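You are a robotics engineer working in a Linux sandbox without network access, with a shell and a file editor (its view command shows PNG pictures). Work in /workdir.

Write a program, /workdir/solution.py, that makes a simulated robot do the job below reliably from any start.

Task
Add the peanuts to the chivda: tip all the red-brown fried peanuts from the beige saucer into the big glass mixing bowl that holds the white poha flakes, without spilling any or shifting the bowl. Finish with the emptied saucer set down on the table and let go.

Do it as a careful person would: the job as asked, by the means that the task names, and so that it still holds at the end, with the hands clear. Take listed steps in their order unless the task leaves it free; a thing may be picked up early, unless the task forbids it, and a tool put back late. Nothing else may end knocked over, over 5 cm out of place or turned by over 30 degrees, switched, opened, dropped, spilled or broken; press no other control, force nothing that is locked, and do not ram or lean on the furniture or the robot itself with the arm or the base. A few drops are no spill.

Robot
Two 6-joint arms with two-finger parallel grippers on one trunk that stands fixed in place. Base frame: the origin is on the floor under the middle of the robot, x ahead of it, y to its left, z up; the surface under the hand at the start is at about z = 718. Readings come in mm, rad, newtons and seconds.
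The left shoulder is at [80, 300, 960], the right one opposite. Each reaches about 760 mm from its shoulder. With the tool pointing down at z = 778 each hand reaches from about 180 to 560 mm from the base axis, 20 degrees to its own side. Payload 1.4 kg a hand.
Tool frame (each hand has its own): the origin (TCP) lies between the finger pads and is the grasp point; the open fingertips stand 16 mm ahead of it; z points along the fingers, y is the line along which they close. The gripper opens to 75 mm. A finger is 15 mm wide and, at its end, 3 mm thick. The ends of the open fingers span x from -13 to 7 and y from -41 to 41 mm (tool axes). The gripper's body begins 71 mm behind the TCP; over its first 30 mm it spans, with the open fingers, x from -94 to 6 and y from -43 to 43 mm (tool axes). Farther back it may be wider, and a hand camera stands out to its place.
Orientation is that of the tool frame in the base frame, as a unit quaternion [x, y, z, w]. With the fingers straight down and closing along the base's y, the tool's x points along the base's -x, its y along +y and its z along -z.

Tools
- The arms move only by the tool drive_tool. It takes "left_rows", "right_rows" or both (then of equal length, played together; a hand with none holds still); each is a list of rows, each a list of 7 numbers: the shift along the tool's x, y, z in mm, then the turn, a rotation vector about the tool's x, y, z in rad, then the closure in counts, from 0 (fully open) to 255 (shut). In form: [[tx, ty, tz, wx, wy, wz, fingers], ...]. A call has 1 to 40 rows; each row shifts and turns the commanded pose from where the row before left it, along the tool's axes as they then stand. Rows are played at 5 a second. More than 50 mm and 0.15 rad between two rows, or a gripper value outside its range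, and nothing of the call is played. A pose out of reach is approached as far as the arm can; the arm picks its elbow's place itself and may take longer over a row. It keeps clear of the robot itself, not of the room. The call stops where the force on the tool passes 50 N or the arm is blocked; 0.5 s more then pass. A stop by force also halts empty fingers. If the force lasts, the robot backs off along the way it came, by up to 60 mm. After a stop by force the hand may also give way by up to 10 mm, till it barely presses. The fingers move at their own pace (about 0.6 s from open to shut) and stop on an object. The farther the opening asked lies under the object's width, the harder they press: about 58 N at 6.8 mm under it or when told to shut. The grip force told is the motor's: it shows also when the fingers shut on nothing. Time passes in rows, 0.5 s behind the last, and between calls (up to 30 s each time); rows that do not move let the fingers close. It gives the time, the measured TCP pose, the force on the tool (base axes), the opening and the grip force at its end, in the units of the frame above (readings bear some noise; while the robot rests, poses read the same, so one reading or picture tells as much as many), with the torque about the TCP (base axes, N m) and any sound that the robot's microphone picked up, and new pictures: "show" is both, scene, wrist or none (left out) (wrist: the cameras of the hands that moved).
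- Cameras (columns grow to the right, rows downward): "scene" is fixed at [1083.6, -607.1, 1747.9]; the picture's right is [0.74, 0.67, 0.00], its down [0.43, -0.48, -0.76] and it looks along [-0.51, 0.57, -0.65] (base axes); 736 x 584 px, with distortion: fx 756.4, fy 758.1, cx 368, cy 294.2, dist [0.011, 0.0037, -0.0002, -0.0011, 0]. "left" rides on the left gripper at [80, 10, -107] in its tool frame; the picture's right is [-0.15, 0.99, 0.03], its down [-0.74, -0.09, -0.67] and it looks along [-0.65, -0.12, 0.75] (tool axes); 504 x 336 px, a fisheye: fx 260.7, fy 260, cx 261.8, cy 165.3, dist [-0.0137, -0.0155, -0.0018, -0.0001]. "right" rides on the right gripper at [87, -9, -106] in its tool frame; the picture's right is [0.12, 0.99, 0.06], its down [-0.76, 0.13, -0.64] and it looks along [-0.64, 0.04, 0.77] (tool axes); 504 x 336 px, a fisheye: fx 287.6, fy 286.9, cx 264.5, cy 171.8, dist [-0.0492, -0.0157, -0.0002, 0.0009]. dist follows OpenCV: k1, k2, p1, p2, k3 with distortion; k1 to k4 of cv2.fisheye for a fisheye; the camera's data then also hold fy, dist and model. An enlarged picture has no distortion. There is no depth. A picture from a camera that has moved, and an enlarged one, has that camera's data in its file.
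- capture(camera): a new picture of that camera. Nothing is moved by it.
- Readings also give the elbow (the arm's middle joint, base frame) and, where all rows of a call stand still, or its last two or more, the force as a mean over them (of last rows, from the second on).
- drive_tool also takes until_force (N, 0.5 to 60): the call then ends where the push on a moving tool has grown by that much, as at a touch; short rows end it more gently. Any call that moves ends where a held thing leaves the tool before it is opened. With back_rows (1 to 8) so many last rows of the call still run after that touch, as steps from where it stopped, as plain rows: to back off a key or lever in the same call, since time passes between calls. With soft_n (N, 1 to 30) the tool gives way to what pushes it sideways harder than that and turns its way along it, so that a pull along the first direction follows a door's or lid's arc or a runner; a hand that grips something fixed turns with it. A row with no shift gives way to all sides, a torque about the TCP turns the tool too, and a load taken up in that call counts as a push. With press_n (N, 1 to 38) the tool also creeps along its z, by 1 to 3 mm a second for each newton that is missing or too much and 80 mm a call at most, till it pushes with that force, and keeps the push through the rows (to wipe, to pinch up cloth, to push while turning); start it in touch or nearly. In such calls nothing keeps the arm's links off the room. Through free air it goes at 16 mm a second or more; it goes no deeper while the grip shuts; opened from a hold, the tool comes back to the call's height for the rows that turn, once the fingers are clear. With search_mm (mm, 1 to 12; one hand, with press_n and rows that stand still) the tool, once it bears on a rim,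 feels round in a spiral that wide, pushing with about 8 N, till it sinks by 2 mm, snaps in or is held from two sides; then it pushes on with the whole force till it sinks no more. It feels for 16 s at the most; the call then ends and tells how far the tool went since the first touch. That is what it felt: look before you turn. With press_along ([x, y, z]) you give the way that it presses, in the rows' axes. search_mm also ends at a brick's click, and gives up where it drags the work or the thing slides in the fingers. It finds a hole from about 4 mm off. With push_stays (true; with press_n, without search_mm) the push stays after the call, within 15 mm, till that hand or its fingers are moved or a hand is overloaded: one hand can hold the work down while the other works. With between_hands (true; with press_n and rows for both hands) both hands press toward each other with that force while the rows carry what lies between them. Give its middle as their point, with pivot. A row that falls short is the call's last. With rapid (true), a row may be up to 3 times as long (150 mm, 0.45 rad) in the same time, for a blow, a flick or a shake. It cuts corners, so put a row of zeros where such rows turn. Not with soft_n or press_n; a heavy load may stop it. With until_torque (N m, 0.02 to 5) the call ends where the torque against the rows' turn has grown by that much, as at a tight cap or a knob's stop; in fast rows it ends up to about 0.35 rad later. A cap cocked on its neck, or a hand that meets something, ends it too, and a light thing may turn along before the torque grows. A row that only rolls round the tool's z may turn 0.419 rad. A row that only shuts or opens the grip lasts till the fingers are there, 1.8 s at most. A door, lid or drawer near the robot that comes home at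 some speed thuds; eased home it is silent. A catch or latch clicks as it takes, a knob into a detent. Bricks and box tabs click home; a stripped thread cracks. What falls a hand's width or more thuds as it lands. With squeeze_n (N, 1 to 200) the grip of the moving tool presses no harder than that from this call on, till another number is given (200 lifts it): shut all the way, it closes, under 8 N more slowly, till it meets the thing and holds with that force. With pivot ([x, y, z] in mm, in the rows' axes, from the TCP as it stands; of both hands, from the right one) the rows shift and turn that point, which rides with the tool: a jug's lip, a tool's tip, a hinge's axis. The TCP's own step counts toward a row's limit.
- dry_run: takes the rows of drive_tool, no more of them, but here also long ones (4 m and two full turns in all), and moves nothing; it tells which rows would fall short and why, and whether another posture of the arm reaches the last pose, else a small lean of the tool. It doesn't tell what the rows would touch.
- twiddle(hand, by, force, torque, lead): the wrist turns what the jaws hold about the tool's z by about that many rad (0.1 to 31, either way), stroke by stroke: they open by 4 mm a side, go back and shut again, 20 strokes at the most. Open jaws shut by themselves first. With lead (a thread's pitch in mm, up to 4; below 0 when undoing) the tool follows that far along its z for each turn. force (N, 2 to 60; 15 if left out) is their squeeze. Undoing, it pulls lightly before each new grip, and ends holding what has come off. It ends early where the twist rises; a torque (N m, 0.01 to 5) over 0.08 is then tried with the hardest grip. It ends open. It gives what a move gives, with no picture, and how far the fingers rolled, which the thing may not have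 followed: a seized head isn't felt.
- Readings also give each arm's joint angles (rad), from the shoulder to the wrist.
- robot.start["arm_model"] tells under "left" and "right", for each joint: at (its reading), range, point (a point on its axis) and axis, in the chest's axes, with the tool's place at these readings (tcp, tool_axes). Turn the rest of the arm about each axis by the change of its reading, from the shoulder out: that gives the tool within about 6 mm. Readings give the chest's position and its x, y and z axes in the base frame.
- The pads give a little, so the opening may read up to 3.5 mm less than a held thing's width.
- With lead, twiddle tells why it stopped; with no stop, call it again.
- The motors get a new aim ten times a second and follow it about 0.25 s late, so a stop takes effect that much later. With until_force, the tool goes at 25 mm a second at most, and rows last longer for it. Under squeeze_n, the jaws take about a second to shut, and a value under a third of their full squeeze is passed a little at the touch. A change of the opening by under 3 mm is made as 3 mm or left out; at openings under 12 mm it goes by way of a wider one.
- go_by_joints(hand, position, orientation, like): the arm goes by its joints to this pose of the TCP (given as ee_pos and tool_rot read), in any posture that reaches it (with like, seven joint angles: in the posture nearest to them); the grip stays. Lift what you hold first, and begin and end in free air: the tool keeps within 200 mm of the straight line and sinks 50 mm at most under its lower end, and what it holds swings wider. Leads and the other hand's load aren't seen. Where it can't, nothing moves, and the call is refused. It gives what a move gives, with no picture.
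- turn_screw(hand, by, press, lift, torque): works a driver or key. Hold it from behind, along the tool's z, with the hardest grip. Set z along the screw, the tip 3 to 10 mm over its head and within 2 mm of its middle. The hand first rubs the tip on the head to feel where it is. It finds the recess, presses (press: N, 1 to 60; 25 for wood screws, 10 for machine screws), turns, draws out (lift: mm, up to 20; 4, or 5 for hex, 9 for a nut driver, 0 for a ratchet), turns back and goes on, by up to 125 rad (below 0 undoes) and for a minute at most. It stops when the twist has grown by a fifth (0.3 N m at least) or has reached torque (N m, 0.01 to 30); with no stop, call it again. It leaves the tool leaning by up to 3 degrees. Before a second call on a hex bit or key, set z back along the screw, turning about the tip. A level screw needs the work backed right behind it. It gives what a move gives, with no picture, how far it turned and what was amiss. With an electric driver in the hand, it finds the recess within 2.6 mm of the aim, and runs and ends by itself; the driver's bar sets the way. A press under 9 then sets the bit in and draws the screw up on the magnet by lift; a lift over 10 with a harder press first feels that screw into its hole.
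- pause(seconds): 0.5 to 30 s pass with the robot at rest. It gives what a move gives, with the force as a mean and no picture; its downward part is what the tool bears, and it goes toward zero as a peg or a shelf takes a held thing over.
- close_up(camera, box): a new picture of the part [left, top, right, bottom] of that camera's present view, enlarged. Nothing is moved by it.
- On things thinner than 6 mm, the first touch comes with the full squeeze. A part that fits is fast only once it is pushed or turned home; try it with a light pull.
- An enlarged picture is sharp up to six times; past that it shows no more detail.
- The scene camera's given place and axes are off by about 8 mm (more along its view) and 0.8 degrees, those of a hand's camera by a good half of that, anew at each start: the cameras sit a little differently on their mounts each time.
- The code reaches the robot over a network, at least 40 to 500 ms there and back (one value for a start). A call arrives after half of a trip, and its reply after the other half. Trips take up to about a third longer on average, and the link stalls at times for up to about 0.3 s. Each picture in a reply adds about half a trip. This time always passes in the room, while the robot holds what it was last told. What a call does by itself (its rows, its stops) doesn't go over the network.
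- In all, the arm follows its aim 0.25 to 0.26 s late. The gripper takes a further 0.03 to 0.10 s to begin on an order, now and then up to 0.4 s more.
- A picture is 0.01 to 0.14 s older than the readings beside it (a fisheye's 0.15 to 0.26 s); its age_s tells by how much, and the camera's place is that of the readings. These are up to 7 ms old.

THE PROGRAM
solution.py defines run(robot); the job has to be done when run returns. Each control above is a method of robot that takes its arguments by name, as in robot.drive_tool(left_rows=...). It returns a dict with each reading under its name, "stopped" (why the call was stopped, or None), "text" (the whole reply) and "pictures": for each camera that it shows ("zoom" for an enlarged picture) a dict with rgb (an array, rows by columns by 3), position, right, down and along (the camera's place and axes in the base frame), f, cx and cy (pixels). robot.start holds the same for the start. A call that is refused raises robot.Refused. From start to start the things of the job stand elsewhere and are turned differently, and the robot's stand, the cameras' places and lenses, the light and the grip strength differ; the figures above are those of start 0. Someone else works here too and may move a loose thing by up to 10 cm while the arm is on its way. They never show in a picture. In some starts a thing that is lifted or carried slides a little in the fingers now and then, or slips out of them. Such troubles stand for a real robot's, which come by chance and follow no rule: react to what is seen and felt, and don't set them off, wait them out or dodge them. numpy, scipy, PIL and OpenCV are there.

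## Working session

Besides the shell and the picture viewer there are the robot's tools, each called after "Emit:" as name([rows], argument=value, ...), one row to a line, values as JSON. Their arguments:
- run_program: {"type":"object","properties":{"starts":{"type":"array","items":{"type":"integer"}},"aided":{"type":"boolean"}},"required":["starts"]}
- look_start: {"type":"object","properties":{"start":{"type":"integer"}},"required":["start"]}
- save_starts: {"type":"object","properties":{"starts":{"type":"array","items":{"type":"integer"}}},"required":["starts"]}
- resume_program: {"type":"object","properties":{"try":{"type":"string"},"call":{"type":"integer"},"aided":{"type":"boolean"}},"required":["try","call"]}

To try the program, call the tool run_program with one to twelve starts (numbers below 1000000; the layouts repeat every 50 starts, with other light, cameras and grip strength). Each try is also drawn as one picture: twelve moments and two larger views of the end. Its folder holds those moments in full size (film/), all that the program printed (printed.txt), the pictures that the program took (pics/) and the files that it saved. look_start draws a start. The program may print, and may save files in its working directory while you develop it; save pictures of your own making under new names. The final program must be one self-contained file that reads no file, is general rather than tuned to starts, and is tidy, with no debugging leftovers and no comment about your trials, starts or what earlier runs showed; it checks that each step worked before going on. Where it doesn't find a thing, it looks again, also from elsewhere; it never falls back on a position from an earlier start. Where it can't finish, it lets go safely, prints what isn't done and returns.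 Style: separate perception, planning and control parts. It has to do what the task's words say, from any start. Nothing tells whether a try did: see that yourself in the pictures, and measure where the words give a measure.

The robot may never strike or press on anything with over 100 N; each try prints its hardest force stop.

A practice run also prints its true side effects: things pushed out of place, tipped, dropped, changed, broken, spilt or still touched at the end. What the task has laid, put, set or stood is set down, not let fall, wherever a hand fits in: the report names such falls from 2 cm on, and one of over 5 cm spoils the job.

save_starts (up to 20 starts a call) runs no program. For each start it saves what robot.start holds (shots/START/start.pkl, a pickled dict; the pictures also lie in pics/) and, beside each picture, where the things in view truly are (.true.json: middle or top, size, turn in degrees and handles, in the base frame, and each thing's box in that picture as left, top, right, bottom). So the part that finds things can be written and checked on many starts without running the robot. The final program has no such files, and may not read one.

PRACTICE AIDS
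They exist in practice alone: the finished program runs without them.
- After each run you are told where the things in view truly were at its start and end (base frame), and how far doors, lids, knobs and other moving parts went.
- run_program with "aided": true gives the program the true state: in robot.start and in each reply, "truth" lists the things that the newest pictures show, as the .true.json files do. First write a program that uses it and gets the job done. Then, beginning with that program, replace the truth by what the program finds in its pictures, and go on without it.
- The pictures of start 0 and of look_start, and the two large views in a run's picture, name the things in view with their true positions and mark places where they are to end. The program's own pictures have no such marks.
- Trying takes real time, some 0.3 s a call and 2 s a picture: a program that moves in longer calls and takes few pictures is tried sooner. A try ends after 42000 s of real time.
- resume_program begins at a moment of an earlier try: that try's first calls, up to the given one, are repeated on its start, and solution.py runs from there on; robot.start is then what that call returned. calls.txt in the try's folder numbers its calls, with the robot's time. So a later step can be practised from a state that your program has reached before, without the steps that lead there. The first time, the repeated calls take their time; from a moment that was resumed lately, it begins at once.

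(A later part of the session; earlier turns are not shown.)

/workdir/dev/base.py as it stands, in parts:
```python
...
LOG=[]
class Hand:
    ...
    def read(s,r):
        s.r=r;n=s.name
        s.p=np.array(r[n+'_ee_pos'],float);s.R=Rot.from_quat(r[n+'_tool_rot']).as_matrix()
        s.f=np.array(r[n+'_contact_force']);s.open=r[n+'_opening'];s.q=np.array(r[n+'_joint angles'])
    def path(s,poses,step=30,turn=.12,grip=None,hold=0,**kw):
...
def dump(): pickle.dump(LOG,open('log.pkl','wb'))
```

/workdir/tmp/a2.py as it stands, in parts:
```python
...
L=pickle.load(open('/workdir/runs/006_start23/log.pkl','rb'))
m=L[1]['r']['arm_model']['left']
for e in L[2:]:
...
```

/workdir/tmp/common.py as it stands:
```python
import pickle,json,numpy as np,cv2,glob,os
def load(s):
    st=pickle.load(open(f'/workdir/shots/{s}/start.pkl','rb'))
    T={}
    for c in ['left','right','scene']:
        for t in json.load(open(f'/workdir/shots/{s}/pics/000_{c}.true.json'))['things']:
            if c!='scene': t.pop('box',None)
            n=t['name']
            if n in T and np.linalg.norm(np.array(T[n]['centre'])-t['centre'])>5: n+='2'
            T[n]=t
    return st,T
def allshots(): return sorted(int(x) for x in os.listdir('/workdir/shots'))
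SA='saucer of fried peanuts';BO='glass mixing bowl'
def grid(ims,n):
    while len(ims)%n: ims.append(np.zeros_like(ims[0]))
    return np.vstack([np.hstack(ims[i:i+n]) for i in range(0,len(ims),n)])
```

```bash
cd /workdir; mkdir -p src; cat > src/a_head.py <<'E'
"""Tips the peanuts from the beige saucer into the glass bowl and sets the saucer down again.

Perception traces the rims of both vessels and fuses them into one belief, which also calibrates
the arm and the cameras. Planning picks a hand, a grip on the saucer's wall and a tipping motion.
Control plays these motions on the soft joints. The job at the end ties the parts together.
Lengths are in mm and angles in rad; a pose is a pair (position, rotation matrix).
"""
from collections import namedtuple
from copy import copy

import cv2
import numpy as np
from scipy import fft
from scipy.linalg import solve_triangular
from scipy.ndimage import gaussian_filter1d, map_coordinates, maximum_filter
from scipy.optimize import least_squares
from scipy.spatial.transform import Rotation

# ======================================================================================
# Geometry
# ======================================================================================

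DEG = np.pi / 180
UP = np.array([0.0, 0.0, 1.0])

Circle = namedtuple("Circle", "centre normal radius")


class Unfinished(Exception):
    """The job cannot go on; the message says why."""


def norm(v):
    return np.linalg.norm(v, axis=-1)


def unit(v):
    return v / np.maximum(norm(v), 1e-12)[..., None]


def wrap(angle):
    return (angle + np.pi) % (2 * np.pi) - np.pi


def heading(angle):
    return np.stack([np.cos(angle), np.sin(angle), np.zeros_like(angle)], -1)


def bearing(v):
    return np.arctan2(v[..., 1], v[..., 0])


def turn(rotvec):
    return Rotation.from_rotvec(rotvec).as_matrix()


def rotvec_of(matrix):
    return Rotation.from_matrix(matrix).as_rotvec()


def about(axis, angle):
    """Rotation matrices about the coordinate axis 0, 1 or 2."""
    i, j = (axis + 1) % 3, (axis + 2) % 3
    m = np.zeros(np.shape(angle) + (3, 3))
    m[..., axis, axis] = 1
    m[..., i, i] = m[..., j, j] = np.cos(angle)
    m[..., j, i] = np.sin(angle)
    m[..., i, j] = -m[..., j, i]
    return m


def turn_onto(a, b):
    """The least rotation that takes the unit vector a to b."""
    axis = np.cross(a, b)
    return turn(unit(axis) * np.arctan2(norm(axis), a @ b))


def plane_axes(normal):
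    first = unit(np.cross(normal, np.eye(3)[np.argmin(abs(normal))]))
    return first, np.cross(normal, first)


def circle_points(circle, count=120):
    a, b = plane_axes(circle.normal)
    t = np.arange(count)[:, None] * 2 * np.pi / count
    return circle.centre + circle.radius * (np.cos(t) * a + np.sin(t) * b)


def placed(pose, points):
    """Points given in the frame of a pose (or of many poses), in the base frame."""
    return pose[0][..., None, :] + points @ np.swapaxes(pose[1], -1, -2)


class Chain:
    """Kinematics of one arm. Its joints are: yaw, shoulder, elbow, wrist pitch, wrist bend, roll."""

    SHOULDER, UPPER, FORE, KINK, NECK = 20.0, 264.0, 252.25, 0.2402, 74.0
    HAND = np.array([44.0, 0.0, 166.3])
    MOVING = [0, 1, 3, 4, 5, 6]

    def __init__(self, name, start):
        model = start["arm_model"][name]
        self.name = name
        self.outward = 1 if name == "left" else -1
        self.base = np.add(start["chest position"], [*model["point"][0][:2], model["point"][1][2]])
        ends = np.array([self.joints(q) for q in np.transpose(model["range"])])
        self.low, self.high = ends.min(0) + 0.05, ends.max(0) - 0.05
        self.low[2] = self.KINK + 0.05

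    def joints(self, reading):
        s = -self.outward
        return (np.array(reading, float)[self.MOVING] - [0, 0, 0, 0, np.pi / 2, 0]) * [s, 1, 1, 1, s, s]

    def links(self, q):
        """Shoulder, elbow, end of the forearm and middle of the wrist."""
        out = heading(q[..., 0])
        point = self.base + self.SHOULDER * out
        points = [point]
        for length, lean in ((self.UPPER, q[..., 1]), (self.FORE, q[..., 1] + q[..., 2] - self.KINK),
                             (self.NECK, q[..., 1:4].sum(-1))):
            point = point + length * (np.sin(lean)[..., None] * out + np.cos(lean)[..., None] * UP)
            points.append(point)
        return np.stack(points, -2)

    def pose(self, q):
        rot = about(2, q[..., 0]) @ about(1, q[..., 1:4].sum(-1)) @ about(0, q[..., 4]) @ about(2, q[..., 5])
        return self.links(q)[..., 3, :] + rot @ self.HAND, rot

    def solve(self, pose):
        """Joints for a pose. Beyond the reach the elbow comes out past its limit."""
        wrist = pose[0] - pose[1] @ self.HAND - self.base
        yaw = bearing(wrist)
        m = about(2, -yaw) @ pose[1]
        lean = wrap(np.arctan2(m[..., 0, 2], m[..., 2, 2]) - np.pi / 2) + np.pi / 2
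        out = norm(wrist[..., :2]) - self.SHOULDER - self.NECK * np.sin(lean)
        rise = wrist[..., 2] - self.NECK * np.cos(lean)
        cos = (out ** 2 + rise ** 2 - self.UPPER ** 2 - self.FORE ** 2) / (2 * self.UPPER * self.FORE)
        fold = np.arccos(np.clip(cos, -1, 1)) - np.maximum(cos - 1, 0)
        shoulder = np.arctan2(out, rise) - np.arctan2(self.FORE * np.sin(fold), self.UPPER + self.FORE * np.cos(fold))
        elbow = fold + self.KINK
        return np.stack([yaw, shoulder, elbow, lean - shoulder - elbow, -np.arcsin(np.clip(m[..., 1, 2], -1, 1)),
                         np.arctan2(m[..., 1, 0], m[..., 1, 1])], -1)

    def margin(self, q):
        """How far the tightest joint is from its limit."""
        return np.minimum(q - self.low, self.high - q).min(-1)

    def levers(self, q, point):
        """Torque (N m) on each joint from a weight of 1 N at a point in the tool frame."""
        position, rot = self.pose(q)
        links = self.links(q)
        across = heading(q[0] + np.pi / 2)
        axes = np.array([UP, across, across, across, (rot @ about(2, -q[5]))[:, 0], rot[:, 2]])
        arms = position + rot @ point - links[[0, 0, 1, 2, 3, 3]]
        return (axes[:, 1] * arms[:, 0] - axes[:, 0] * arms[:, 1]) / 1000


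E
cat > src/b_see.py <<'E'
# ======================================================================================
# Perception
# ======================================================================================

SAUCER, BOWL = "saucer", "bowl"
USUAL_RADIUS = {SAUCER: 71.0, BOWL: 85.0}    # the bowl's is that of the middle of its rim's bead
HEIGHT = {SAUCER: 0.38, BOWL: 1.30}          # of the rim over the table, in radii (the bowl is on a board)
BEAD = 0.038                                 # half the thickness of the bowl's rim, in radii

Sighting = namedtuple("Sighting", "circle rays share")


class View:
    """A picture with its camera."""

    def __init__(self, picture):
        self.rgb = np.asarray(picture["rgb"], np.float32)
        self.position = np.array(picture["position"], float)
        self.rot = Rotation.from_matrix(np.column_stack([picture[k] for k in ("right", "down", "along")])).as_matrix()
        self.focal = np.array([picture["f"], picture.get("fy", picture["f"])], float)
        self.middle = np.array([picture["cx"], picture["cy"]], float)
        self.fisheye = picture.get("model") == "fisheye"
        self.dist = np.array(picture.get("dist", np.zeros(5)), float)

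    def moved(self, pose):
        view = copy(self)
        view.position, view.rot = pose
        return view

    def project(self, points):
        """Pixels of the points, and which of them lie in the picture."""
        x, y, z = np.moveaxis((points - self.position) @ self.rot, -1, 0)
        off = np.hypot(x, y) + 1e-9
        angle = np.arctan2(off, z)
        if self.fisheye:
            scale = angle * np.polyval([*self.dist[3::-1], 1], np.minimum(angle, 1.3) ** 2) / off
            x, y = x * scale, y * scale
        else:
            k1, k2, p1, p2, k3 = self.dist
            x, y = x / np.maximum(z, 1), y / np.maximum(z, 1)
            r2 = np.minimum(x * x + y * y, 1)
            scale = 1 + r2 * (k1 + r2 * (k2 + r2 * k3))
            x, y = (x * scale + 2 * p1 * x * y + p2 * (r2 + 2 * x * x),
                    y * scale + 2 * p2 * x * y + p1 * (r2 + 2 * y * y))
        pixels = np.stack([x, y], -1) * self.focal + self.middle
        inside = np.all((pixels > 1) & (pixels < np.array(self.rgb.shape[1::-1]) - 2), -1) & (angle < 1.05)
        return pixels, inside

    def colours(self, points, blur=0.6):
        """Colours at a grid of points, and which of them lie in the picture."""
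        pixels, inside = self.project(points)
        image = cv2.GaussianBlur(self.rgb, (0, 0), blur)
        pixels = np.clip(pixels, -5, 5000).astype(np.float32)
        return cv2.remap(image, pixels, None, cv2.INTER_LINEAR, borderMode=cv2.BORDER_REPLICATE), inside


def tones(rgb):
    """Log brightness and warmth. Their differences depend little on exposure and colour cast."""
    log = np.log(rgb + 12)
    return log.mean(-1), log[..., 0] - log[..., 2]


def ramp(value, low, high):
    return np.clip((value - low) / (high - low), 0, 1)


def ring_scores(light, warm, inside, radii):
    """For each radius and centre in a top view: how much of that ring runs along edges."""
    tensor = sum(((cv2.Scharr(a, -1, 1, 0) + 1j * cv2.Scharr(a, -1, 0, 1)) / 32) ** 2 for a in (light, warm))
    real, imag, size = (cv2.GaussianBlur(a, (0, 0), 1.0) for a in (tensor.real, tensor.imag, abs(tensor)))
    field = ((real + 1j * imag) / (size + 0.04 ** 2) * inside).astype(np.complex64)
    pad = int(max(radii)) + 3
    shape = [fft.next_fast_len(n + 2 * pad) for n in field.shape]
    spectrum = fft.fft2(field, shape)
    grid = np.arange(-pad, pad + 1)
    grid = grid[None] + 1j * grid[:, None]
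    scores = []
    for radius in radii:
        weight = np.clip(1 - abs(abs(grid) - radius), 0, 1)
        kernel = (weight / weight.sum() * np.exp(-2j * np.angle(grid))).astype(np.complex64)
        full = fft.ifft2(spectrum * fft.fft2(kernel, shape)).real
        scores.append(full[pad:pad + field.shape[0], pad:pad + field.shape[1]])
    return np.array(scores)


def likeness(kind, warm):
    """How well the warmth inside, on and outside a ring (rows of RING_ROWS) fits a vessel, 0 to 1."""
    inner, on, outer = warm[:2].mean(0), warm[2:7].min(0), warm[7:].mean(0)
    if kind == SAUCER:      # a beige wall on a neutral ground
        step = np.median(inner - outer)
        return ramp(np.percentile(inner - outer, 35), 0.03, 0.14) * ramp(step, 0.75, 0.5)
    # a colourless rim through which, and around which, the wooden board shows
    return ramp(np.percentile(inner - on, 60), 0.03, 0.15) * ramp(np.percentile(outer - on, 75), 0.03, 0.15)


RING_ROWS = np.array([0.84, 0.9, 0.95, 0.975, 1.0, 1.025, 1.05, 1.15, 1.25])


def find_rings(view, kind, centre, span, radii, cell=2.5):
    """Level circles within span of centre that may be this vessel's rim, the likeliest first."""
    grid = np.arange(-span - 1.3 * max(radii), span + 1.3 * max(radii), cell)
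    points = np.stack(np.broadcast_arrays(centre[0] + grid[None], centre[1] + grid[:, None], centre[2]), -1)
    rgb, inside = view.colours(points)
    if inside.sum() < 400:
        return []
    rows, columns = np.flatnonzero(inside.any(1)), np.flatnonzero(inside.any(0))
    part = np.s_[max(rows[0] - 15, 0):rows[-1] + 15, max(columns[0] - 15, 0):columns[-1] + 15]
    points, inside = points[part], inside[part]
    light, warm = tones(rgb[part])
    scores = ring_scores(light, warm, inside, radii / cell)
    peaks = np.argwhere((scores == maximum_filter(scores, (3, 5, 5))) & (scores > 0.2))
    ring = np.exp(2j * np.pi * np.arange(72) / 72)
    found = []
    for i, y, x in peaks[np.argsort(-scores[tuple(peaks.T)])][:120]:
        at = x + 1j * y + RING_ROWS[:, None] * radii[i] / cell * ring
        seen = map_coordinates(inside, [at[4].imag, at[4].real], order=0)
        if seen.mean() > 0.3:
            fit = likeness(kind, map_coordinates(warm, [at.imag, at.real], order=1, mode="nearest")[:, seen])
            found.append((scores[i, y, x] * fit, Circle(points[y, x], UP, radii[i])))
    return [circle for score, circle in sorted(found, key=lambda f: -f[0]) if score > 0.18][:4]


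def rim_response(kind, rgb, step, radius, grain):
    """How much each sample of the colour profiles across a rim (running outward) looks like that rim."""
    def slope(a):
        return gaussian_filter1d(a, grain / step, axis=1, order=1, mode="nearest") * 2.5 * grain / step

    def shifted(a, distance):
        index = np.clip(np.arange(a.shape[1]) + int(round(distance / step)), 0, a.shape[1] - 1)
        return a[:, index]

    level = gaussian_filter1d(rgb, 4 * grain / step, axis=1, mode="nearest") + 12
    change = slope(rgb) / level
    light, warm = change.mean(-1), change[..., 0] - change[..., 2]
    if kind == SAUCER:
        edge = np.maximum(np.maximum(-light, 0.5 * light) - 2 * warm, 0)
        return edge / (edge + 0.5)
    edge = np.hypot(light, warm)
    edge = edge / (edge + 0.25)
    half = BEAD * radius
    warmth = gaussian_filter1d(tones(rgb)[1], 0.4 * half / step, axis=1, mode="nearest")
    dip = (shifted(warmth, 1.8 * half) + shifted(warmth, -1.8 * half)) / 2 - warmth
    return 0.6 * np.sqrt(shifted(edge, half) * shifted(edge, -half)) + 0.4 * np.tanh(dip / 0.25)


def rim_misses(rays, circle):
    """Angle by which each ray from the origin passes outside a circle."""
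    height, slant = circle.centre @ circle.normal, rays @ circle.normal
    offset = height * rays - slant[:, None] * circle.centre
    outward = unit(offset)
    gradient = height * outward - (outward @ circle.centre + circle.radius * np.sign(slant))[:, None] * circle.normal
    return (norm(offset) - circle.radius * abs(slant)) / norm(gradient)


def trace_rim(view, kind, guess, reach=9.0, shift=25.0, lean=0.08):
    """Fits the rim near a guessed circle, which may be off by about shift and lean."""
    a, b = plane_axes(guess.normal)
    spread = np.array([shift, shift, shift, lean, lean])
    grain = max(0.6, 0.7 * norm(guess.centre - view.position) / view.focal[0])
    tolerance = max(1.0, grain) * (1.0 if kind == SAUCER else 1.3)
    step, x = 0.25, np.zeros(5)

    def circle_at(x):
        x = x * spread
        return Circle(guess.centre + x[:3] - view.position, unit(guess.normal + x[3] * a + x[4] * b), guess.radius)

    for width in (reach, 0.6 * reach, 3.5, 2.5):
        points = circle_points(circle_at(x))
        across = unit(np.cross(np.roll(points, -1, 0) - np.roll(points, 1, 0), points))
        across *= np.sign(np.sum(across * (points - points.mean(0))))
        offsets = np.arange(-width - 8, width + 8, step)
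        samples = points[:, None] + offsets[:, None] * across[:, None]
        rgb, inside = view.colours(samples + view.position)
        response = rim_response(kind, rgb, step, guess.radius, grain) * inside
        smooth = gaussian_filter1d(response, 1.0, axis=0, mode="wrap")
        best = np.arange(len(points)), np.argmax(smooth * (1 - 0.3 * (offsets / width) ** 2) * (abs(offsets) <= width), 1)
        clear = response[best] > 0.27
        if clear.sum() < 20:
            return Sighting(guess, np.zeros((0, 3)), 0.0)
        rays, ranges = unit(samples[best][clear]), norm(points[clear])
        scale = max(0.6 * tolerance, width / 4)
        x = least_squares(lambda x: np.r_[rim_misses(rays, circle_at(x)) * ranges / scale, x], x,
                          loss="cauchy", max_nfev=25).x
    circle = circle_at(x)
    good = abs(rim_misses(rays, circle)) * ranges < tolerance
    return Sighting(circle._replace(centre=circle.centre + view.position), rays[good] @ view.rot,
                    good.sum() / len(points))


E
cat > tmp/a4.py <<'E'
import sys,time
for f in('a_head','b_see'):exec(open(f'/workdir/src/{f}.py').read())
from common import *
np.set_printoptions(suppress=True,linewidth=200,precision=2)
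ims=[];E={SAUCER:[],BOWL:[]}
for s in allshots():
    st,T=load(s);v=View(st['pictures']['scene']);t0=time.time()
    for kind,n in((SAUCER,SA),(BOWL,BO)):
        t=T[n];P=np.r_[t['centre'][:2],t['foot_top_z'][1]-2]
        C=find_rings(v,kind,np.array([200,0,790+HEIGHT[kind]*USUAL_RADIUS[kind]]),1200,USUAL_RADIUS[kind]*np.arange(.76,1.3,.03))
        S=[trace_rim(v,kind,c,lean=.015) for c in C]
        o=[]
        for x in S:
            d=x.circle.centre-v.position;k=norm(P-v.position)/norm(d)
            o.append((round(x.share,2),round(norm(v.position+k*d-P)),round(k*x.circle.radius/t['size'][0]*2,3)))
        b=max(o) if o else (0,999,0)
        E[kind].append(b)
        if b[0]<.6 or b[1]>35 or any(x[0]>.4 and x[1]>40 for x in o) or any(x[0]>b[0]-.1 and abs(x[2]-b[2])>.02 for x in o): print(s,kind,np.array(o).tolist())
print(time.time()-t0)
for k in E: print(k,np.percentile(E[k],[0,10,50,90,100],axis=0).T.round(3).tolist())
E
cd tmp; python3 a4.py
cd ..; cat > dev/e3.py <<'E'
def run(robot):
    T={t['name']:t for t in robot.start['truth']}
    S=T['saucer of fried peanuts'];c=np.array(S['centre']);c[2]=S['foot_top_z'][1]-1
    B=T['glass mixing bowl'];b=np.array(B['centre']);b[2]=B['foot_top_z'][1]
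    name,other=('left','right') if b[1]>50 else ('right','left')
    h=Hand(robot,name);o=Hand(robot,other);ch=Chain(name,robot.start);co=Chain(other,robot.start)
    LOG.append(dict(r=robot.start,hand=name))
    def go(h,ch,q,**k):
        q0=ch.solve((h.cp,h.cR));n=int(max(abs(q-q0).max()/.08,norm(ch.pose(q)[0]-h.cp)/35))+2
        h.path([ch.pose(q0+(q-q0)*t) for t in np.linspace(0,1,n)[1:]],step=49,turn=.149,hold=1,**k)
    for a,k in((o,co),(h,ch)):
        a.path([(a.cp+[0,0,70],a.cR)])
    go(o,co,np.array([co.outward*.9,-.1,1.5,1.2,0,0]))
    v=View(robot.start['pictures'][name]);p0=np.array(robot.start[name+'_ee_pos']);R0=Rot.from_quat(robot.start[name+'_tool_rot']).as_matrix()
    cp=(v.position-p0)@R0;look=unit((v.rot[:,2]-.25*v.rot[:,1])@R0)
    rng=np.random.default_rng(0);k=0
    while k<22:
        tg=c if k<12 else b
        az=bearing(tg-ch.base)
        R=about(2,az+rng.uniform(-.3,.3))@about(1,rng.uniform(1.8,3.3))@about(0,rng.uniform(-.8,.8))@about(2,rng.uniform(-1.8,1.8))
        P=tg-R@(cp+look*rng.uniform(240,400))
        q=ch.solve((P,R));cam=P+R@cp
        if ch.margin(q)<.1 or (R@look)[2]>-.35: continue
        q0=ch.solve((h.cp,h.cR));Q=q0+(q-q0)*np.linspace(0,1,20)[3:,None]
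        pts=placed(ch.pose(Q),np.array([[0,0,16],cp,[-90,0,-80]])).reshape(-1,3)
        if pts[:,2].min()<c[2]+50 or np.any((norm((pts-b)[:,:2])<260)&(pts[:,2]<b[2]+70)) or pts[:,0].min()<200 or pts[:,0].max()>b[0]-20: continue
        go(h,ch,q,show='wrist');k+=1
    dump()
E
cat dev/base.py src/a_head.py src/b_see.py dev/e3.py > solution.py
```

```text
0 saucer [[1.0, 8.0, 0.994], [0.78, 690.0, 0.562], [0.67, 309.0, 0.995]]
0 bowl [[1.0, 6.0, 0.973], [0.72, 32.0, 1.31], [0.73, 47.0, 1.46], [0.72, 14.0, 1.201]]
1 saucer [[1.0, 19.0, 1.002], [0.61, 554.0, 0.472], [0.58, 25.0, 1.151]]
2 saucer [[0.97, 13.0, 1.033], [0.82, 508.0, 0.441], [0.82, 507.0, 0.457], [0.86, 346.0, 0.775]]
5 bowl [[0.99, 7.0, 0.987], [0.77, 39.0, 1.368], [0.63, 57.0, 1.219], [0.52, 98.0, 1.303]]
6 saucer [[1.0, 19.0, 1.013], [0.74, 15.0, 0.999], [1.0, 475.0, 0.714], [0.54, 16.0, 1.048]]
6 bowl [[1.0, 14.0, 0.985], [0.52, 25.0, 0.768], [0.37, 48.0, 1.021], [0.48, 75.0, 1.0]]
8 saucer [[0.98, 7.0, 1.004], [0.46, 364.0, 1.459], [0.4, 328.0, 1.368], [0.49, 357.0, 1.514]]
8 bowl [[0.99, 2.0, 0.981], [0.62, 49.0, 1.512], [0.54, 31.0, 1.339], [0.35, 37.0, 1.449]]
9 saucer [[0.86, 394.0, 0.383], [0.62, 35.0, 0.749], [0.71, 20.0, 1.004], [0.63, 370.0, 0.6]]
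9 bowl [[0.71, 11.0, 0.919], [0.66, 21.0, 0.791], [0.47, 10.0, 1.138]]
10 saucer [[1.0, 21.0, 1.002], [0.81, 588.0, 0.439], [0.69, 539.0, 0.439], [0.7, 20.0, 0.782]]
11 saucer [[1.0, 11.0, 1.003], [0.71, 536.0, 0.453], [0.64, 533.0, 0.537], [0.68, 501.0, 0.569]]
12 saucer [[1.0, 15.0, 1.01], [0.64, 452.0, 0.553], [0.8, 491.0, 0.43], [0.43, 288.0, 1.044]]
14 saucer [[1.0, 24.0, 1.01], [0.71, 673.0, 0.498], [0.81, 637.0, 0.489], [0.62, 13.0, 1.272]]
15 bowl [[0.72, 10.0, 0.973], [0.48, 42.0, 1.232], [0.32, 16.0, 1.228], [0.44, 9.0, 1.175]]
16 saucer [[1.0, 10.0, 1.012], [0.78, 474.0, 0.432]]
17 saucer [[1.0, 11.0, 0.999], [0.56, 12.0, 1.118], [0.52, 16.0, 1.065], [0.45, 592.0, 0.847]]
18 saucer [[0.91, 13.0, 1.01], [1.0, 441.0, 0.55], [0.65, 683.0, 0.468], [0.63, 17.0, 0.787]]
18 bowl [[1.0, 15.0, 0.998], [0.62, 22.0, 1.198], [0.52, 127.0, 0.766], [0.32, 53.0, 0.965]]
19 bowl [[0.98, 14.0, 0.966], [0.57, 65.0, 1.381], [0.47, 60.0, 1.255], [0.64, 27.0, 1.138]]
21 bowl [[0.98, 7.0, 0.949], [0.6, 20.0, 1.105], [0.75, 14.0, 0.996], [0.48, 49.0, 1.446]]
22 bowl [[0.94, 11.0, 0.96], [0.71, 9.0, 0.945], [0.7, 11.0, 0.947], [0.41, 64.0, 1.129]]
26 saucer [[1.0, 9.0, 0.995], [0.29, 28.0, 1.05], [0.42, 50.0, 1.534], [0.62, 262.0, 0.727]]
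27 saucer [[1.0, 15.0, 1.0], [0.89, 720.0, 0.534], [0.87, 718.0, 0.545], [0.87, 720.0, 0.533]]
28 saucer [[1.0, 9.0, 1.022], [0.67, 600.0, 0.417], [0.7, 456.0, 0.501], [0.48, 343.0, 0.783]]
28 bowl [[0.99, 4.0, 0.999], [0.75, 357.0, 0.721], [0.49, 29.0, 0.829], [0.4, 45.0, 1.127]]
29 saucer [[1.0, 23.0, 1.003], [0.86, 560.0, 0.475], [0.82, 529.0, 0.489], [0.53, 482.0, 0.997]]
29 bowl [[0.94, 22.0, 0.973], [0.68, 7.0, 0.837], [0.47, 247.0, 0.904], [0.59, 40.0, 1.206]]
30 bowl [[1.0, 18.0, 0.994], [0.68, 51.0, 1.406], [0.56, 65.0, 1.42], [0.62, 58.0, 1.507]]
31 saucer [[1.0, 12.0, 0.998], [0.42, 293.0, 2.417], [0.32, 368.0, 1.222]]
31 bowl [[0.99, 9.0, 0.974], [0.58, 53.0, 1.48], [0.34, 19.0, 1.08], [0.51, 11.0, 1.074]]
32 saucer [[1.0, 11.0, 0.994], [0.7, 30.0, 0.713], [0.54, 16.0, 0.778], [0.7, 535.0, 0.742]]
32 bowl [[1.0, 11.0, 0.978], [0.6, 22.0, 0.84], [0.55, 203.0, 0.604], [0.42, 34.0, 1.204]]
33 saucer [[0.85, 6.0, 0.992], [0.69, 554.0, 0.583], [0.28, 377.0, 1.157]]
34 saucer [[1.0, 15.0, 0.999], [0.71, 761.0, 0.602], [0.7, 743.0, 0.665], [0.73, 740.0, 0.961]]
34 bowl [[1.0, 13.0, 0.979], [0.56, 162.0, 0.661], [1.0, 308.0, 0.628], [0.51, 158.0, 0.662]]
35 bowl [[1.0, 21.0, 0.992], [0.52, 33.0, 1.345], [0.58, 42.0, 1.451], [0.58, 19.0, 1.248]]
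36 saucer [[0.77, 20.0, 0.968], [0.85, 382.0, 0.556], [0.61, 23.0, 0.678], [0.71, 628.0, 0.501]]
37 saucer [[1.0, 29.0, 1.018], [0.41, 284.0, 2.089], [0.52, 239.0, 2.412], [0.57, 27.0, 1.203]]
37 bowl [[0.94, 24.0, 0.997], [0.53, 21.0, 1.436], [0.53, 47.0, 1.322], [0.56, 43.0, 1.299]]
38 saucer [[1.0, 13.0, 1.008], [0.62, 574.0, 0.926]]
38 bowl [[1.0, 12.0, 0.997], [0.6, 12.0, 1.265], [0.55, 42.0, 1.352], [0.52, 56.0, 1.489]]
39 saucer [[1.0, 18.0, 1.013], [0.77, 590.0, 0.402], [0.66, 547.0, 0.41], [0.7, 583.0, 0.426]]
41 saucer [[1.0, 7.0, 0.995], [0.5, 331.0, 1.498], [0.68, 179.0, 0.871]]
41 bowl [[1.0, 9.0, 0.971], [0.7, 57.0, 1.492], [0.6, 21.0, 1.333], [0.57, 39.0, 1.33]]
42 saucer [[0.98, 7.0, 0.982], [0.28, 231.0, 1.117], [0.49, 240.0, 0.819], [0.98, 7.0, 0.981]]
43 saucer [[1.0, 8.0, 1.001], [0.67, 574.0, 0.436], [0.57, 577.0, 0.434], [0.72, 543.0, 0.43]]
46 saucer [[1.0, 10.0, 1.008], [0.52, 472.0, 0.989]]
47 bowl [[0.98, 20.0, 0.98], [0.45, 19.0, 1.18], [0.38, 35.0, 1.189], [0.42, 64.0, 1.1]]
48 bowl [[1.0, 11.0, 0.984], [0.57, 35.0, 1.272], [0.5, 47.0, 1.389], [0.54, 64.0, 1.579]]
51 bowl [[0.8, 155.0, 0.871], [0.99, 16.0, 0.985], [1.0, 16.0, 0.985], [0.35, 154.0, 0.731]]
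54 saucer [[1.0, 29.0, 1.001], [0.57, 661.0, 1.149]]
55 bowl [[1.0, 4.0, 0.969], [0.73, 42.0, 1.412], [0.6, 37.0, 1.366], [0.7, 29.0, 1.646]]
82 saucer [[0.98, 5.0, 1.012], [0.71, 9.0, 0.963], [0.48, 275.0, 1.111], [0.38, 230.0, 0.825]]
84 bowl [[1.0, 16.0, 0.986], [0.72, 10.0, 0.87], [0.48, 139.0, 0.64], [0.45, 80.0, 1.021]]
100 saucer [[1.0, 17.0, 1.006], [0.74, 568.0, 0.52]]
100 bowl [[1.0, 18.0, 0.988], [0.48, 51.0, 1.412], [0.64, 19.0, 1.273], [0.5, 134.0, 0.966]]
134 saucer [[1.0, 15.0, 1.04], [0.46, 206.0, 1.2]]
134 bowl [[1.0, 8.0, 1.02], [0.37, 182.0, 1.092], [0.51, 133.0, 0.771], [0.52, 152.0, 0.67]]
1.4884257316589355
saucer [[0.85, 0.956, 1.0, 1.0, 1.0], [4.0, 7.0, 11.5, 28.1, 475.0], [0.383, 0.983, 1.002, 1.016, 1.04]]
bowl [[0.71, 0.939, 1.0, 1.0, 1.0], [2.0, 5.9, 10.0, 20.0, 308.0], [0.628, 0.965, 0.981, 0.994, 1.02]]
```

Emit:
run_program(starts=[11,20,0,39], aided=true)

```text
start 11: the program ran to its end; ended at 107 s after 25 calls; force stops 0; side effects: none; picture: runs/007_start11/film.png
truly, at the start (base frame, mm): saucer of fried peanuts middle [475.0, -119.0, 824.0], turned 121.0 degrees; glass mixing bowl middle [795.0, 140.0, 880.0], turned 130.0 degrees; spoon middle [713.0, -299.0, 818.0], turned 18.0 degrees; teaspoon middle [720.0, -371.0, 816.0], turned 14.0 degrees; saucer of chana dal middle [701.0, 500.0, 821.0], turned -58.0 degrees; flowered plate middle [752.0, -131.0, 821.0], turned -60.0 degrees; napkin middle [720.0, -535.0, 811.0], its own corners [[608.0, -431.0, 809.0], [608.0, -438.0, 811.0], [616.0, -435.0, 812.0], [619.0, -432.0, 813.0]], 26% lying open; steel snack bowl middle [609.0, 653.0, 831.0], turned -109.0 degrees; round wooden board middle [792.0, 162.0, 822.0], turned -88.0 degrees
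truly, at the end (base frame, mm): saucer of fried peanuts middle [475.0, -119.0, 824.0], turned 121.0 degrees; glass mixing bowl middle [795.0, 140.0, 880.0], turned 130.0 degrees; round wooden board middle [792.0, 162.0, 822.0], turned -88.0 degrees; openwork place mat middle [815.0, 166.0, 810.0], turned -88.0 degrees; flowered plate middle [752.0, -131.0, 821.0], turned -60.0 degrees; artificial spider plant middle [917.0, -58.0, 912.0], turned -88.0 degrees; artificial fir tree middle [916.0, 336.0, 899.0], turned -88.0 degrees

start 20: the program ran to its end; ended at 87 s after 25 calls; force stops 0; side effects: none; picture: runs/007_start20/film.png
truly, at the start (base frame, mm): saucer of fried peanuts middle [380.0, -49.0, 784.0], turned 164.0 degrees; glass mixing bowl middle [677.0, 19.0, 836.0], turned 68.0 degrees; saucer of chana dal middle [546.0, 335.0, 781.0], turned -47.0 degrees; spoon middle [497.0, -379.0, 778.0], turned -25.0 degrees; teaspoon middle [478.0, -440.0, 777.0], turned -22.0 degrees; flowered plate middle [595.0, -216.0, 781.0], turned -66.0 degrees; steel snack bowl middle [520.0, 496.0, 791.0], turned -103.0 degrees; salt cup middle [641.0, -376.0, 781.0], turned -140.0 degrees; napkin middle [528.0, -580.0, 772.0], its own corners [[436.0, -475.0, 770.0], [435.0, -481.0, 772.0], [443.0, -479.0, 772.0], [446.0, -477.0, 774.0]], 26% lying open; steel snack bowl middle [658.0, 474.0, 791.0], turned -148.0 degrees; kitchen scale tare button middle [529.0, 614.0, 788.0], slid to -0.0 (shut 0.0, open 2.0); chilli cup middle [750.0, -302.0, 781.0], turned -95.0 degrees; turmeric cup middle [690.0, -508.0, 781.0], turned -131.0 degrees; round wooden board middle [659.0, 47.0, 783.0], turned -94.0 degrees; artificial spider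 plant middle [752.0, -165.0, 863.0], turned -94.0 degrees; openwork place mat middle [680.0, 48.0, 771.0], turned -94.0 degrees
truly, at the end (base frame, mm): saucer of fried peanuts middle [380.0, -49.0, 784.0], turned 164.0 degrees; glass mixing bowl middle [677.0, 19.0, 836.0], turned 68.0 degrees; round wooden board middle [659.0, 47.0, 783.0], turned -94.0 degrees; openwork place mat middle [680.0, 48.0, 771.0], turned -94.0 degrees; flowered plate middle [595.0, -216.0, 781.0], turned -66.0 degrees; artificial spider plant middle [752.0, -165.0, 863.0], turned -94.0 degrees; artificial parsley plant middle [830.0, -101.0, 848.0], turned -94.0 degrees; mosaic lantern middle [863.0, 6.0, 869.0], turned -94.0 degrees; artificial fir tree middle [787.0, 194.0, 856.0], turned -94.0 degrees; steel snack bowl middle [520.0, 496.0, 791.0], turned -103.0 degrees; kitchen scale tare button middle [529.0, 614.0, 788.0], slid to -0.0 (shut 0.0, open 2.0); chilli cup middle [750.0, -302.0, 781.0], turned -95.0 degrees; artificial boxwood plant middle [864.0, 126.0, 844.0], turned -94.0 degrees; spoon middle [497.0, -379.0, 778.0], turned -25.0 degrees; saucer of chana dal middle [546.0, 335.0, 781.0], turned -47.0 degrees; salt cup middle [641.0, -376.0, 781.0], turned -140.0 degrees
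truly, parts that move: kitchen scale tare button slides from 0 (shut) to 2 (open) mm: -0 at the start, -0 to -0 on the way, -0 at the end

start 0: the program ran to its end; ended at 105 s after 25 calls; force stops 0; side effects: none; picture: runs/007_start0/film.png
truly, at the start (base frame, mm): saucer of fried peanuts middle [370.0, 54.0, 731.0], turned 52.0 degrees; glass mixing bowl middle [672.0, 216.0, 781.0], turned 95.0 degrees; teaspoon middle [600.0, -271.0, 724.0], turned 2.0 degrees; spoon middle [587.0, -186.0, 726.0], turned -14.0 degrees; saucer of chana dal middle [549.0, 499.0, 728.0], turned -84.0 degrees; napkin middle [667.0, -407.0, 720.0], its own corners [[560.0, -324.0, 718.0], [561.0, -330.0, 720.0], [567.0, -327.0, 721.0], [570.0, -324.0, 722.0]], 26% lying open; round wooden board middle [677.0, 216.0, 730.0], turned -83.0 degrees; steel snack bowl middle [449.0, 614.0, 738.0], turned -131.0 degrees; openwork place mat middle [697.0, 221.0, 719.0], turned -83.0 degrees; flowered plate middle [664.0, -47.0, 729.0], turned -55.0 degrees; artificial fir tree middle [773.0, 380.0, 796.0], turned -83.0 degrees; salt cup middle [781.0, -255.0, 729.0], turned -53.0 degrees; steel snack bowl middle [625.0, 630.0, 738.0], turned -50.0 degrees; turmeric cup middle [806.0, -333.0, 729.0], turned -102.0 degrees
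truly, at the end (base frame, mm): saucer of fried peanuts middle [370.0, 54.0, 731.0], turned 52.0 degrees; glass mixing bowl middle [672.0, 216.0, 781.0], turned 95.0 degrees; round wooden board middle [677.0, 216.0, 730.0], turned -83.0 degrees; openwork place mat middle [697.0, 221.0, 719.0], turned -83.0 degrees; artificial fir tree middle [773.0, 380.0, 796.0], turned -83.0 degrees; artificial spider plant middle [805.0, 31.0, 810.0], turned -83.0 degrees; mosaic lantern middle [880.0, 214.0, 809.0], turned -83.0 degrees; artificial boxwood plant middle [858.0, 330.0, 787.0], turned -83.0 degrees; artificial parsley plant middle [868.0, 106.0, 784.0], turned -83.0 degrees; flowered plate middle [664.0, -47.0, 729.0], turned -55.0 degrees; saucer of chana dal middle [549.0, 499.0, 728.0], turned -84.0 degrees; plastic rosebud middle [960.0, 286.0, 763.0], turned 167.0 degrees; tiny artificial herb plant middle [972.0, 190.0, 778.0], turned -83.0 degrees; plastic rosebud middle [984.0, 258.0, 764.0], turned -143.0 degrees; plastic rosebud middle [973.0, 320.0, 763.0], turned 57.0 degrees; chilli cup middle [787.0, -113.0, 729.0], turned -54.0 degrees

start 39: the program ran to its end; ended at 107 s after 25 calls; force stops 0; side effects: none; picture: runs/007_start39/film.png
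truly, at the start (base frame, mm): saucer of fried peanuts middle [429.0, -82.0, 820.0], turned -20.0 degrees; glass mixing bowl middle [733.0, -6.0, 876.0], turned -11.0 degrees; saucer of chana dal middle [595.0, 320.0, 816.0], turned -94.0 degrees; steel snack bowl middle [543.0, 492.0, 827.0], turned -53.0 degrees; flowered plate middle [665.0, -266.0, 817.0], turned -63.0 degrees; spoon middle [621.0, -429.0, 813.0], turned -1.0 degrees; teaspoon middle [577.0, -531.0, 811.0], turned 1.0 degrees; steel snack bowl middle [679.0, 495.0, 827.0], turned -141.0 degrees; kitchen scale tare button middle [565.0, 613.0, 825.0], slid to -0.0 (shut 0.0, open 2.0); salt cup middle [782.0, -465.0, 817.0], turned -69.0 degrees; napkin middle [609.0, -665.0, 806.0], its own corners [[504.0, -555.0, 805.0], [503.0, -562.0, 806.0], [511.0, -560.0, 807.0], [515.0, -557.0, 809.0]], 26% lying open; artificial spider plant middle [833.0, -203.0, 910.0], turned -91.0 degrees; round wooden board middle [722.0, 24.0, 818.0], turned -91.0 degrees
truly, at the end (base frame, mm): saucer of fried peanuts middle [429.0, -82.0, 820.0], turned -20.0 degrees; glass mixing bowl middle [733.0, -6.0, 876.0], turned -11.0 degrees; flowered plate middle [665.0, -266.0, 817.0], turned -63.0 degrees; round wooden board middle [722.0, 24.0, 818.0], turned -91.0 degrees; openwork place mat middle [745.0, 26.0, 805.0], turned -91.0 degrees; artificial spider plant middle [833.0, -203.0, 910.0], turned -91.0 degrees; artificial parsley plant middle [915.0, -129.0, 883.0], turned -91.0 degrees; spoon middle [621.0, -429.0, 813.0], turned -1.0 degrees; steel snack bowl middle [543.0, 492.0, 827.0], turned -53.0 degrees; kitchen scale tare button middle [565.0, 613.0, 825.0], slid to -0.0 (shut 0.0, open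 2.0); mosaic lantern middle [947.0, -11.0, 903.0], turned -91.0 degrees; artificial fir tree middle [855.0, 189.0, 896.0], turned -91.0 degrees
truly, parts that move: kitchen scale tare button slides from 0 (shut) to 2 (open) mm: -0 at the start, -0 to -0 on the way, -0 at the end
```

```bash
cd /workdir; cat > tmp/a5.py <<'E'
import sys,time
for f in('a_head','b_see'):exec(open(f'/workdir/src/{f}.py').read())
from common import *
np.set_printoptions(suppress=True,linewidth=200,precision=2)
D={};ims=[]
for s in (11,20,0,39):
    L=pickle.load(open(f'/workdir/runs/007_start{s}/log.pkl','rb'));h=L[0]['hand'];st=L[0]['r'];ch=Chain(h,st);T={t['name']:t for t in st['truth']}
    true={SAUCER:Circle(np.r_[T[SA]['centre'][:2],T[SA]['foot_top_z'][1]-1.5],UP,T[SA]['size'][0]/2),BOWL:Circle(np.r_[T[BO]['centre'][:2],T[BO]['foot_top_z'][1]-3],UP,T[BO]['size'][0]/2*.965)}
    obs=[]
    for k,e in enumerate([e for e in L[1:] if h in e['r'].get('pictures',{})]):
        r=e['r'];v=View(r['pictures'][h]);q=ch.joints(r[h+'_joint angles']);kind=SAUCER if k<12 else BOWL;t=true[kind]
        C=find_rings(v,kind,t.centre,80,t.radius*np.arange(.8,1.25,.03))
        S=[trace_rim(v,kind,c) for c in C]+[trace_rim(v,kind,t)]
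        x=max(S,key=lambda x:x.share);print(f'{len(C)}:{x.share:.2f}',end=' ')
        p,R=ch.pose(q)
        if x.share>.6: obs.append((kind,q,x.rays,(v.position-p)@R,R.T@v.rot,ch.solve((e['cp'],e['cR']))))
        if k>=12 and k%2==0 or x.share<.6:
            im=v.rgb[:,:,::-1].astype(np.uint8).copy()
            for p in v.project(v.position+x.rays@v.rot.T)[0]: cv2.circle(im,tuple(map(int,p.round())),1,(0,255,0),-1)
            ims.append(cv2.resize(im,(336,224),interpolation=cv2.INTER_AREA))
    print()
    D[s]=(ch.__dict__,{k:tuple(v) for k,v in true.items()},obs)
pickle.dump(D,open('cal.pkl','wb'))
cv2.imwrite('m0.png',grid(ims[:25],5))
E
cd tmp; python3 a5.py
cat > a6.py <<'E'
import sys,time
for f in('a_head','b_see'):exec(open(f'/workdir/src/{f}.py').read())
from common import *
np.set_printoptions(suppress=True,linewidth=200,precision=2)
D=pickle.load(open('cal.pkl','rb'))
for s,(d,true,obs) in D.items():
    ch=Chain.__new__(Chain);ch.__dict__=d
    print(s,'mount sd',np.std([o[3] for o in obs],0))
    for name,sg in [('off',[.03]*6+[1e-6]*6+[4]*3+[.008]*3+[1e-6]*15),('off+flex',[.03]*6+[.05]*6+[4]*3+[.008]*3+[1e-6]*15),('+gain',[.03]*6+[.05]*6+[4]*3+[.008]*3+[.01]*6+[1e-6]*9),('+backlash',[.03]*6+[.05]*6+[4]*3+[.008]*3+[1e-6]*6+[.01]*6+[1e-6]*3)]:
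        sg=np.array(sg)
        def res(x,split=False):
            X=x*sg;out=[]
            for kind,q,rays,mp,mR,qc in obs:
                lv=ch.levers(q,np.array([-44,0,-110.]))
                p,R=ch.pose(q+X[:6]+X[6:12]*lv+X[18:24]*q+X[24:30]*np.tanh((q-qc)/.003));cp=p+R@(mp+X[12:15]);cR=R@turn(X[15:18])@mR
                t=Circle(*true[kind]);c=Circle((t.centre-cp)@cR,UP@cR,t.radius)
                out.append(rim_misses(rays[::3],c)*norm(c.centre))
            return out if split else np.r_[np.concatenate(out)/3,x]
        x=least_squares(res,np.zeros(len(sg))).x;X=x*sg
        print(name,'rms',np.sqrt(np.mean(np.concatenate(res(x,True))**2)).round(2),'off',X[:6]/DEG,'flex',X[7:10]/DEG,'cam',X[12:15],X[15:18]/DEG,X[18:24]*100+X[24:30]/DEG)
    r=res(x,True);print('bias',[np.mean(np.concatenate([a for a,o in zip(r,obs) if o[0]==k])).round(2) for k in(SAUCER,BOWL)])
E
python3 a6.py
```

```text
1:1.00 1:1.00 2:1.00 1:1.00 1:1.00 2:0.97 1:1.00 1:1.00 1:1.00 1:1.00 1:1.00 1:1.00 3:0.95 4:1.00 4:0.97 4:0.97 4:0.97 2:1.00 3:0.93 4:0.97 4:1.00 4:0.97 
3:1.00 4:0.93 3:1.00 4:1.00 4:1.00 4:1.00 4:0.98 4:1.00 4:1.00 4:1.00 4:0.99 4:1.00 3:0.96 4:0.94 4:0.97 4:0.96 4:1.00 4:0.97 4:0.94 4:0.98 4:0.97 4:0.96 
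1:1.00 1:1.00 1:0.96 1:1.00 1:1.00 2:1.00 1:1.00 1:1.00 1:1.00 1:0.92 1:1.00 1:1.00 4:0.98 4:0.91 4:0.85 4:0.87 4:0.89 4:1.00 4:0.97 4:0.93 4:0.97 4:0.92 
4:0.93 0:0.00 1:0.97 2:1.00 1:1.00 1:1.00 3:1.00 4:1.00 3:1.00 2:1.00 4:0.96 2:1.00 4:0.73 4:0.92 4:0.99 4:0.93 4:0.97 4:0.97 4:0.93 4:0.87 4:0.92 4:0.93 
11 mount sd [0.32 0.26 0.22]
off rms 2.62 off [-0.85 -0.01  0.77  0.75 -2.86  1.58] flex [-0. -0. -0.] cam [2.07 3.16 6.61] [0.62 0.22 0.02] [-0.  0.  0.  0. -0.  0.]
off+flex rms 2.53 off [-0.77  1.69 -0.58  1.51 -2.69  1.69] flex [-2.47  1.52 -3.28] cam [3.11 3.24 5.58] [0.63 0.04 0.02] [-0.  0. -0.  0. -0.  0.]
+gain rms 1.2 off [-1.29  2.15 -3.3   0.99 -2.63  1.52] flex [-2.33  3.78  1.58] cam [2.3  1.8  0.97] [0.39 0.27 0.05] [-2.16  0.83  1.29  1.48 -0.38  0.14]
+backlash rms 2.25 off [-0.59  2.27 -0.69  2.12 -2.58  1.82] flex [-2.8  -0.4  -4.25] cam [3.01 2.36 4.76] [ 0.44 -0.12  0.05] [ 0.11  0.06  0.02  0.06 -0.31  0.38]
bias [np.float64(-0.23), np.float64(0.27)]
20 mount sd [0.18 0.21 0.24]
off rms 2.56 off [-0.35 -0.7   1.45 -2.73 -2.59  0.94] flex [ 0. -0. -0.] cam [ 4.87  5.93 -5.85] [ 0.85 -0.66 -0.08] [ 0. -0.  0.  0. -0. -0.]
off+flex rms 2.26 off [-0.39 -2.55  2.23 -2.5  -2.58  0.69] flex [ 2.66 -1.65  1.51] cam [ 3.93  5.37 -3.32] [ 0.75 -0.5  -0.08] [ 0. -0.  0. -0. -0. -0.]
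+gain rms 1.9 off [-0.99 -2.75  4.2  -3.02 -2.55  0.32] flex [-3.    3.01  0.65] cam [2.45 2.96 1.5 ] [ 0.31 -0.34 -0.04] [ 2.14  2.36 -1.29 -0.89 -0.11 -0.19]
+backlash rms 1.79 off [-0.48 -0.37  0.93 -2.3  -2.64  0.5 ] flex [-1.12  0.68  0.85] cam [ 3.71  6.49 -6.91] [ 0.91 -0.49 -0.14] [ 0.48 -0.1   0.19  0.19  0.29 -0.2 ]
bias [np.float64(0.35), np.float64(-0.7)]
0 mount sd [0.22 0.28 0.2 ]
off rms 1.02 off [-0.47 -0.05 -0.09 -0.14 -1.62 -1.09] flex [0. 0. 0.] cam [ 3.74 -0.11 -5.91] [ 0.05 -0.4  -0.07] [ 0.  0. -0.  0. -0.  0.]
off+flex rms 0.87 off [-0.56 -0.83  0.55 -0.3  -1.75 -1.12] flex [ 1.29 -1.68  5.21] cam [ 3.28  0.53 -4.99] [ 0.18 -0.38 -0.08] [ 0.  0. -0.  0. -0.  0.]
+gain rms 0.8 off [-0.52  0.42  0.68 -0.26 -1.57 -0.96] flex [-2.3  -0.42  3.59] cam [ 2.85  0.25 -6.1 ] [ 0.09 -0.34 -0.07] [-0.44  0.96 -0.41 -0.32  0.11  0.03]
+backlash rms 0.76 off [-0.53 -0.66  0.36 -0.23 -1.71 -1.15] flex [ 1.2  -1.26  3.21] cam [ 2.9   0.11 -5.86] [ 0.11 -0.34 -0.08] [ 0.06  0.01  0.03  0.12 -0.06  0.19]
bias [np.float64(0.01), np.float64(-0.06)]
39 mount sd [0.32 0.24 0.23]
off rms 3.68 off [-1.35  1.17 -2.33  4.4  -2.56 -5.86] flex [-0.  0.  0.] cam [ 2.    2.24 10.59] [ 0.2   0.16 -0.47] [ 0.  0. -0.  0. -0. -0.]
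off+flex rms 3.54 off [-1.33  2.12 -2.68  3.84 -2.49 -5.87] flex [-1.45  1.81 -1.67] cam [1.91 2.21 8.41] [ 0.09  0.18 -0.49] [ 0.  0. -0.  0. -0. -0.]
+gain rms 3.33 off [-0.67  3.06 -6.21  1.65 -2.6  -5.61] flex [-1.05  5.74  3.45] cam [1.68 3.39 1.96] [ 0.43 -0.   -0.51] [-2.55  1.09  1.89  3.14  0.28 -0.83]
+backlash rms 3.21 off [-1.27  2.77 -2.96  3.92 -2.34 -5.59] flex [-1.79  1.82 -4.  ] cam [2.96 3.43 6.89] [ 0.2  -0.09 -0.49] [ 0.2   0.06 -0.22 -0.26 -0.09  0.25]
bias [np.float64(0.1), np.float64(-0.45)]
```

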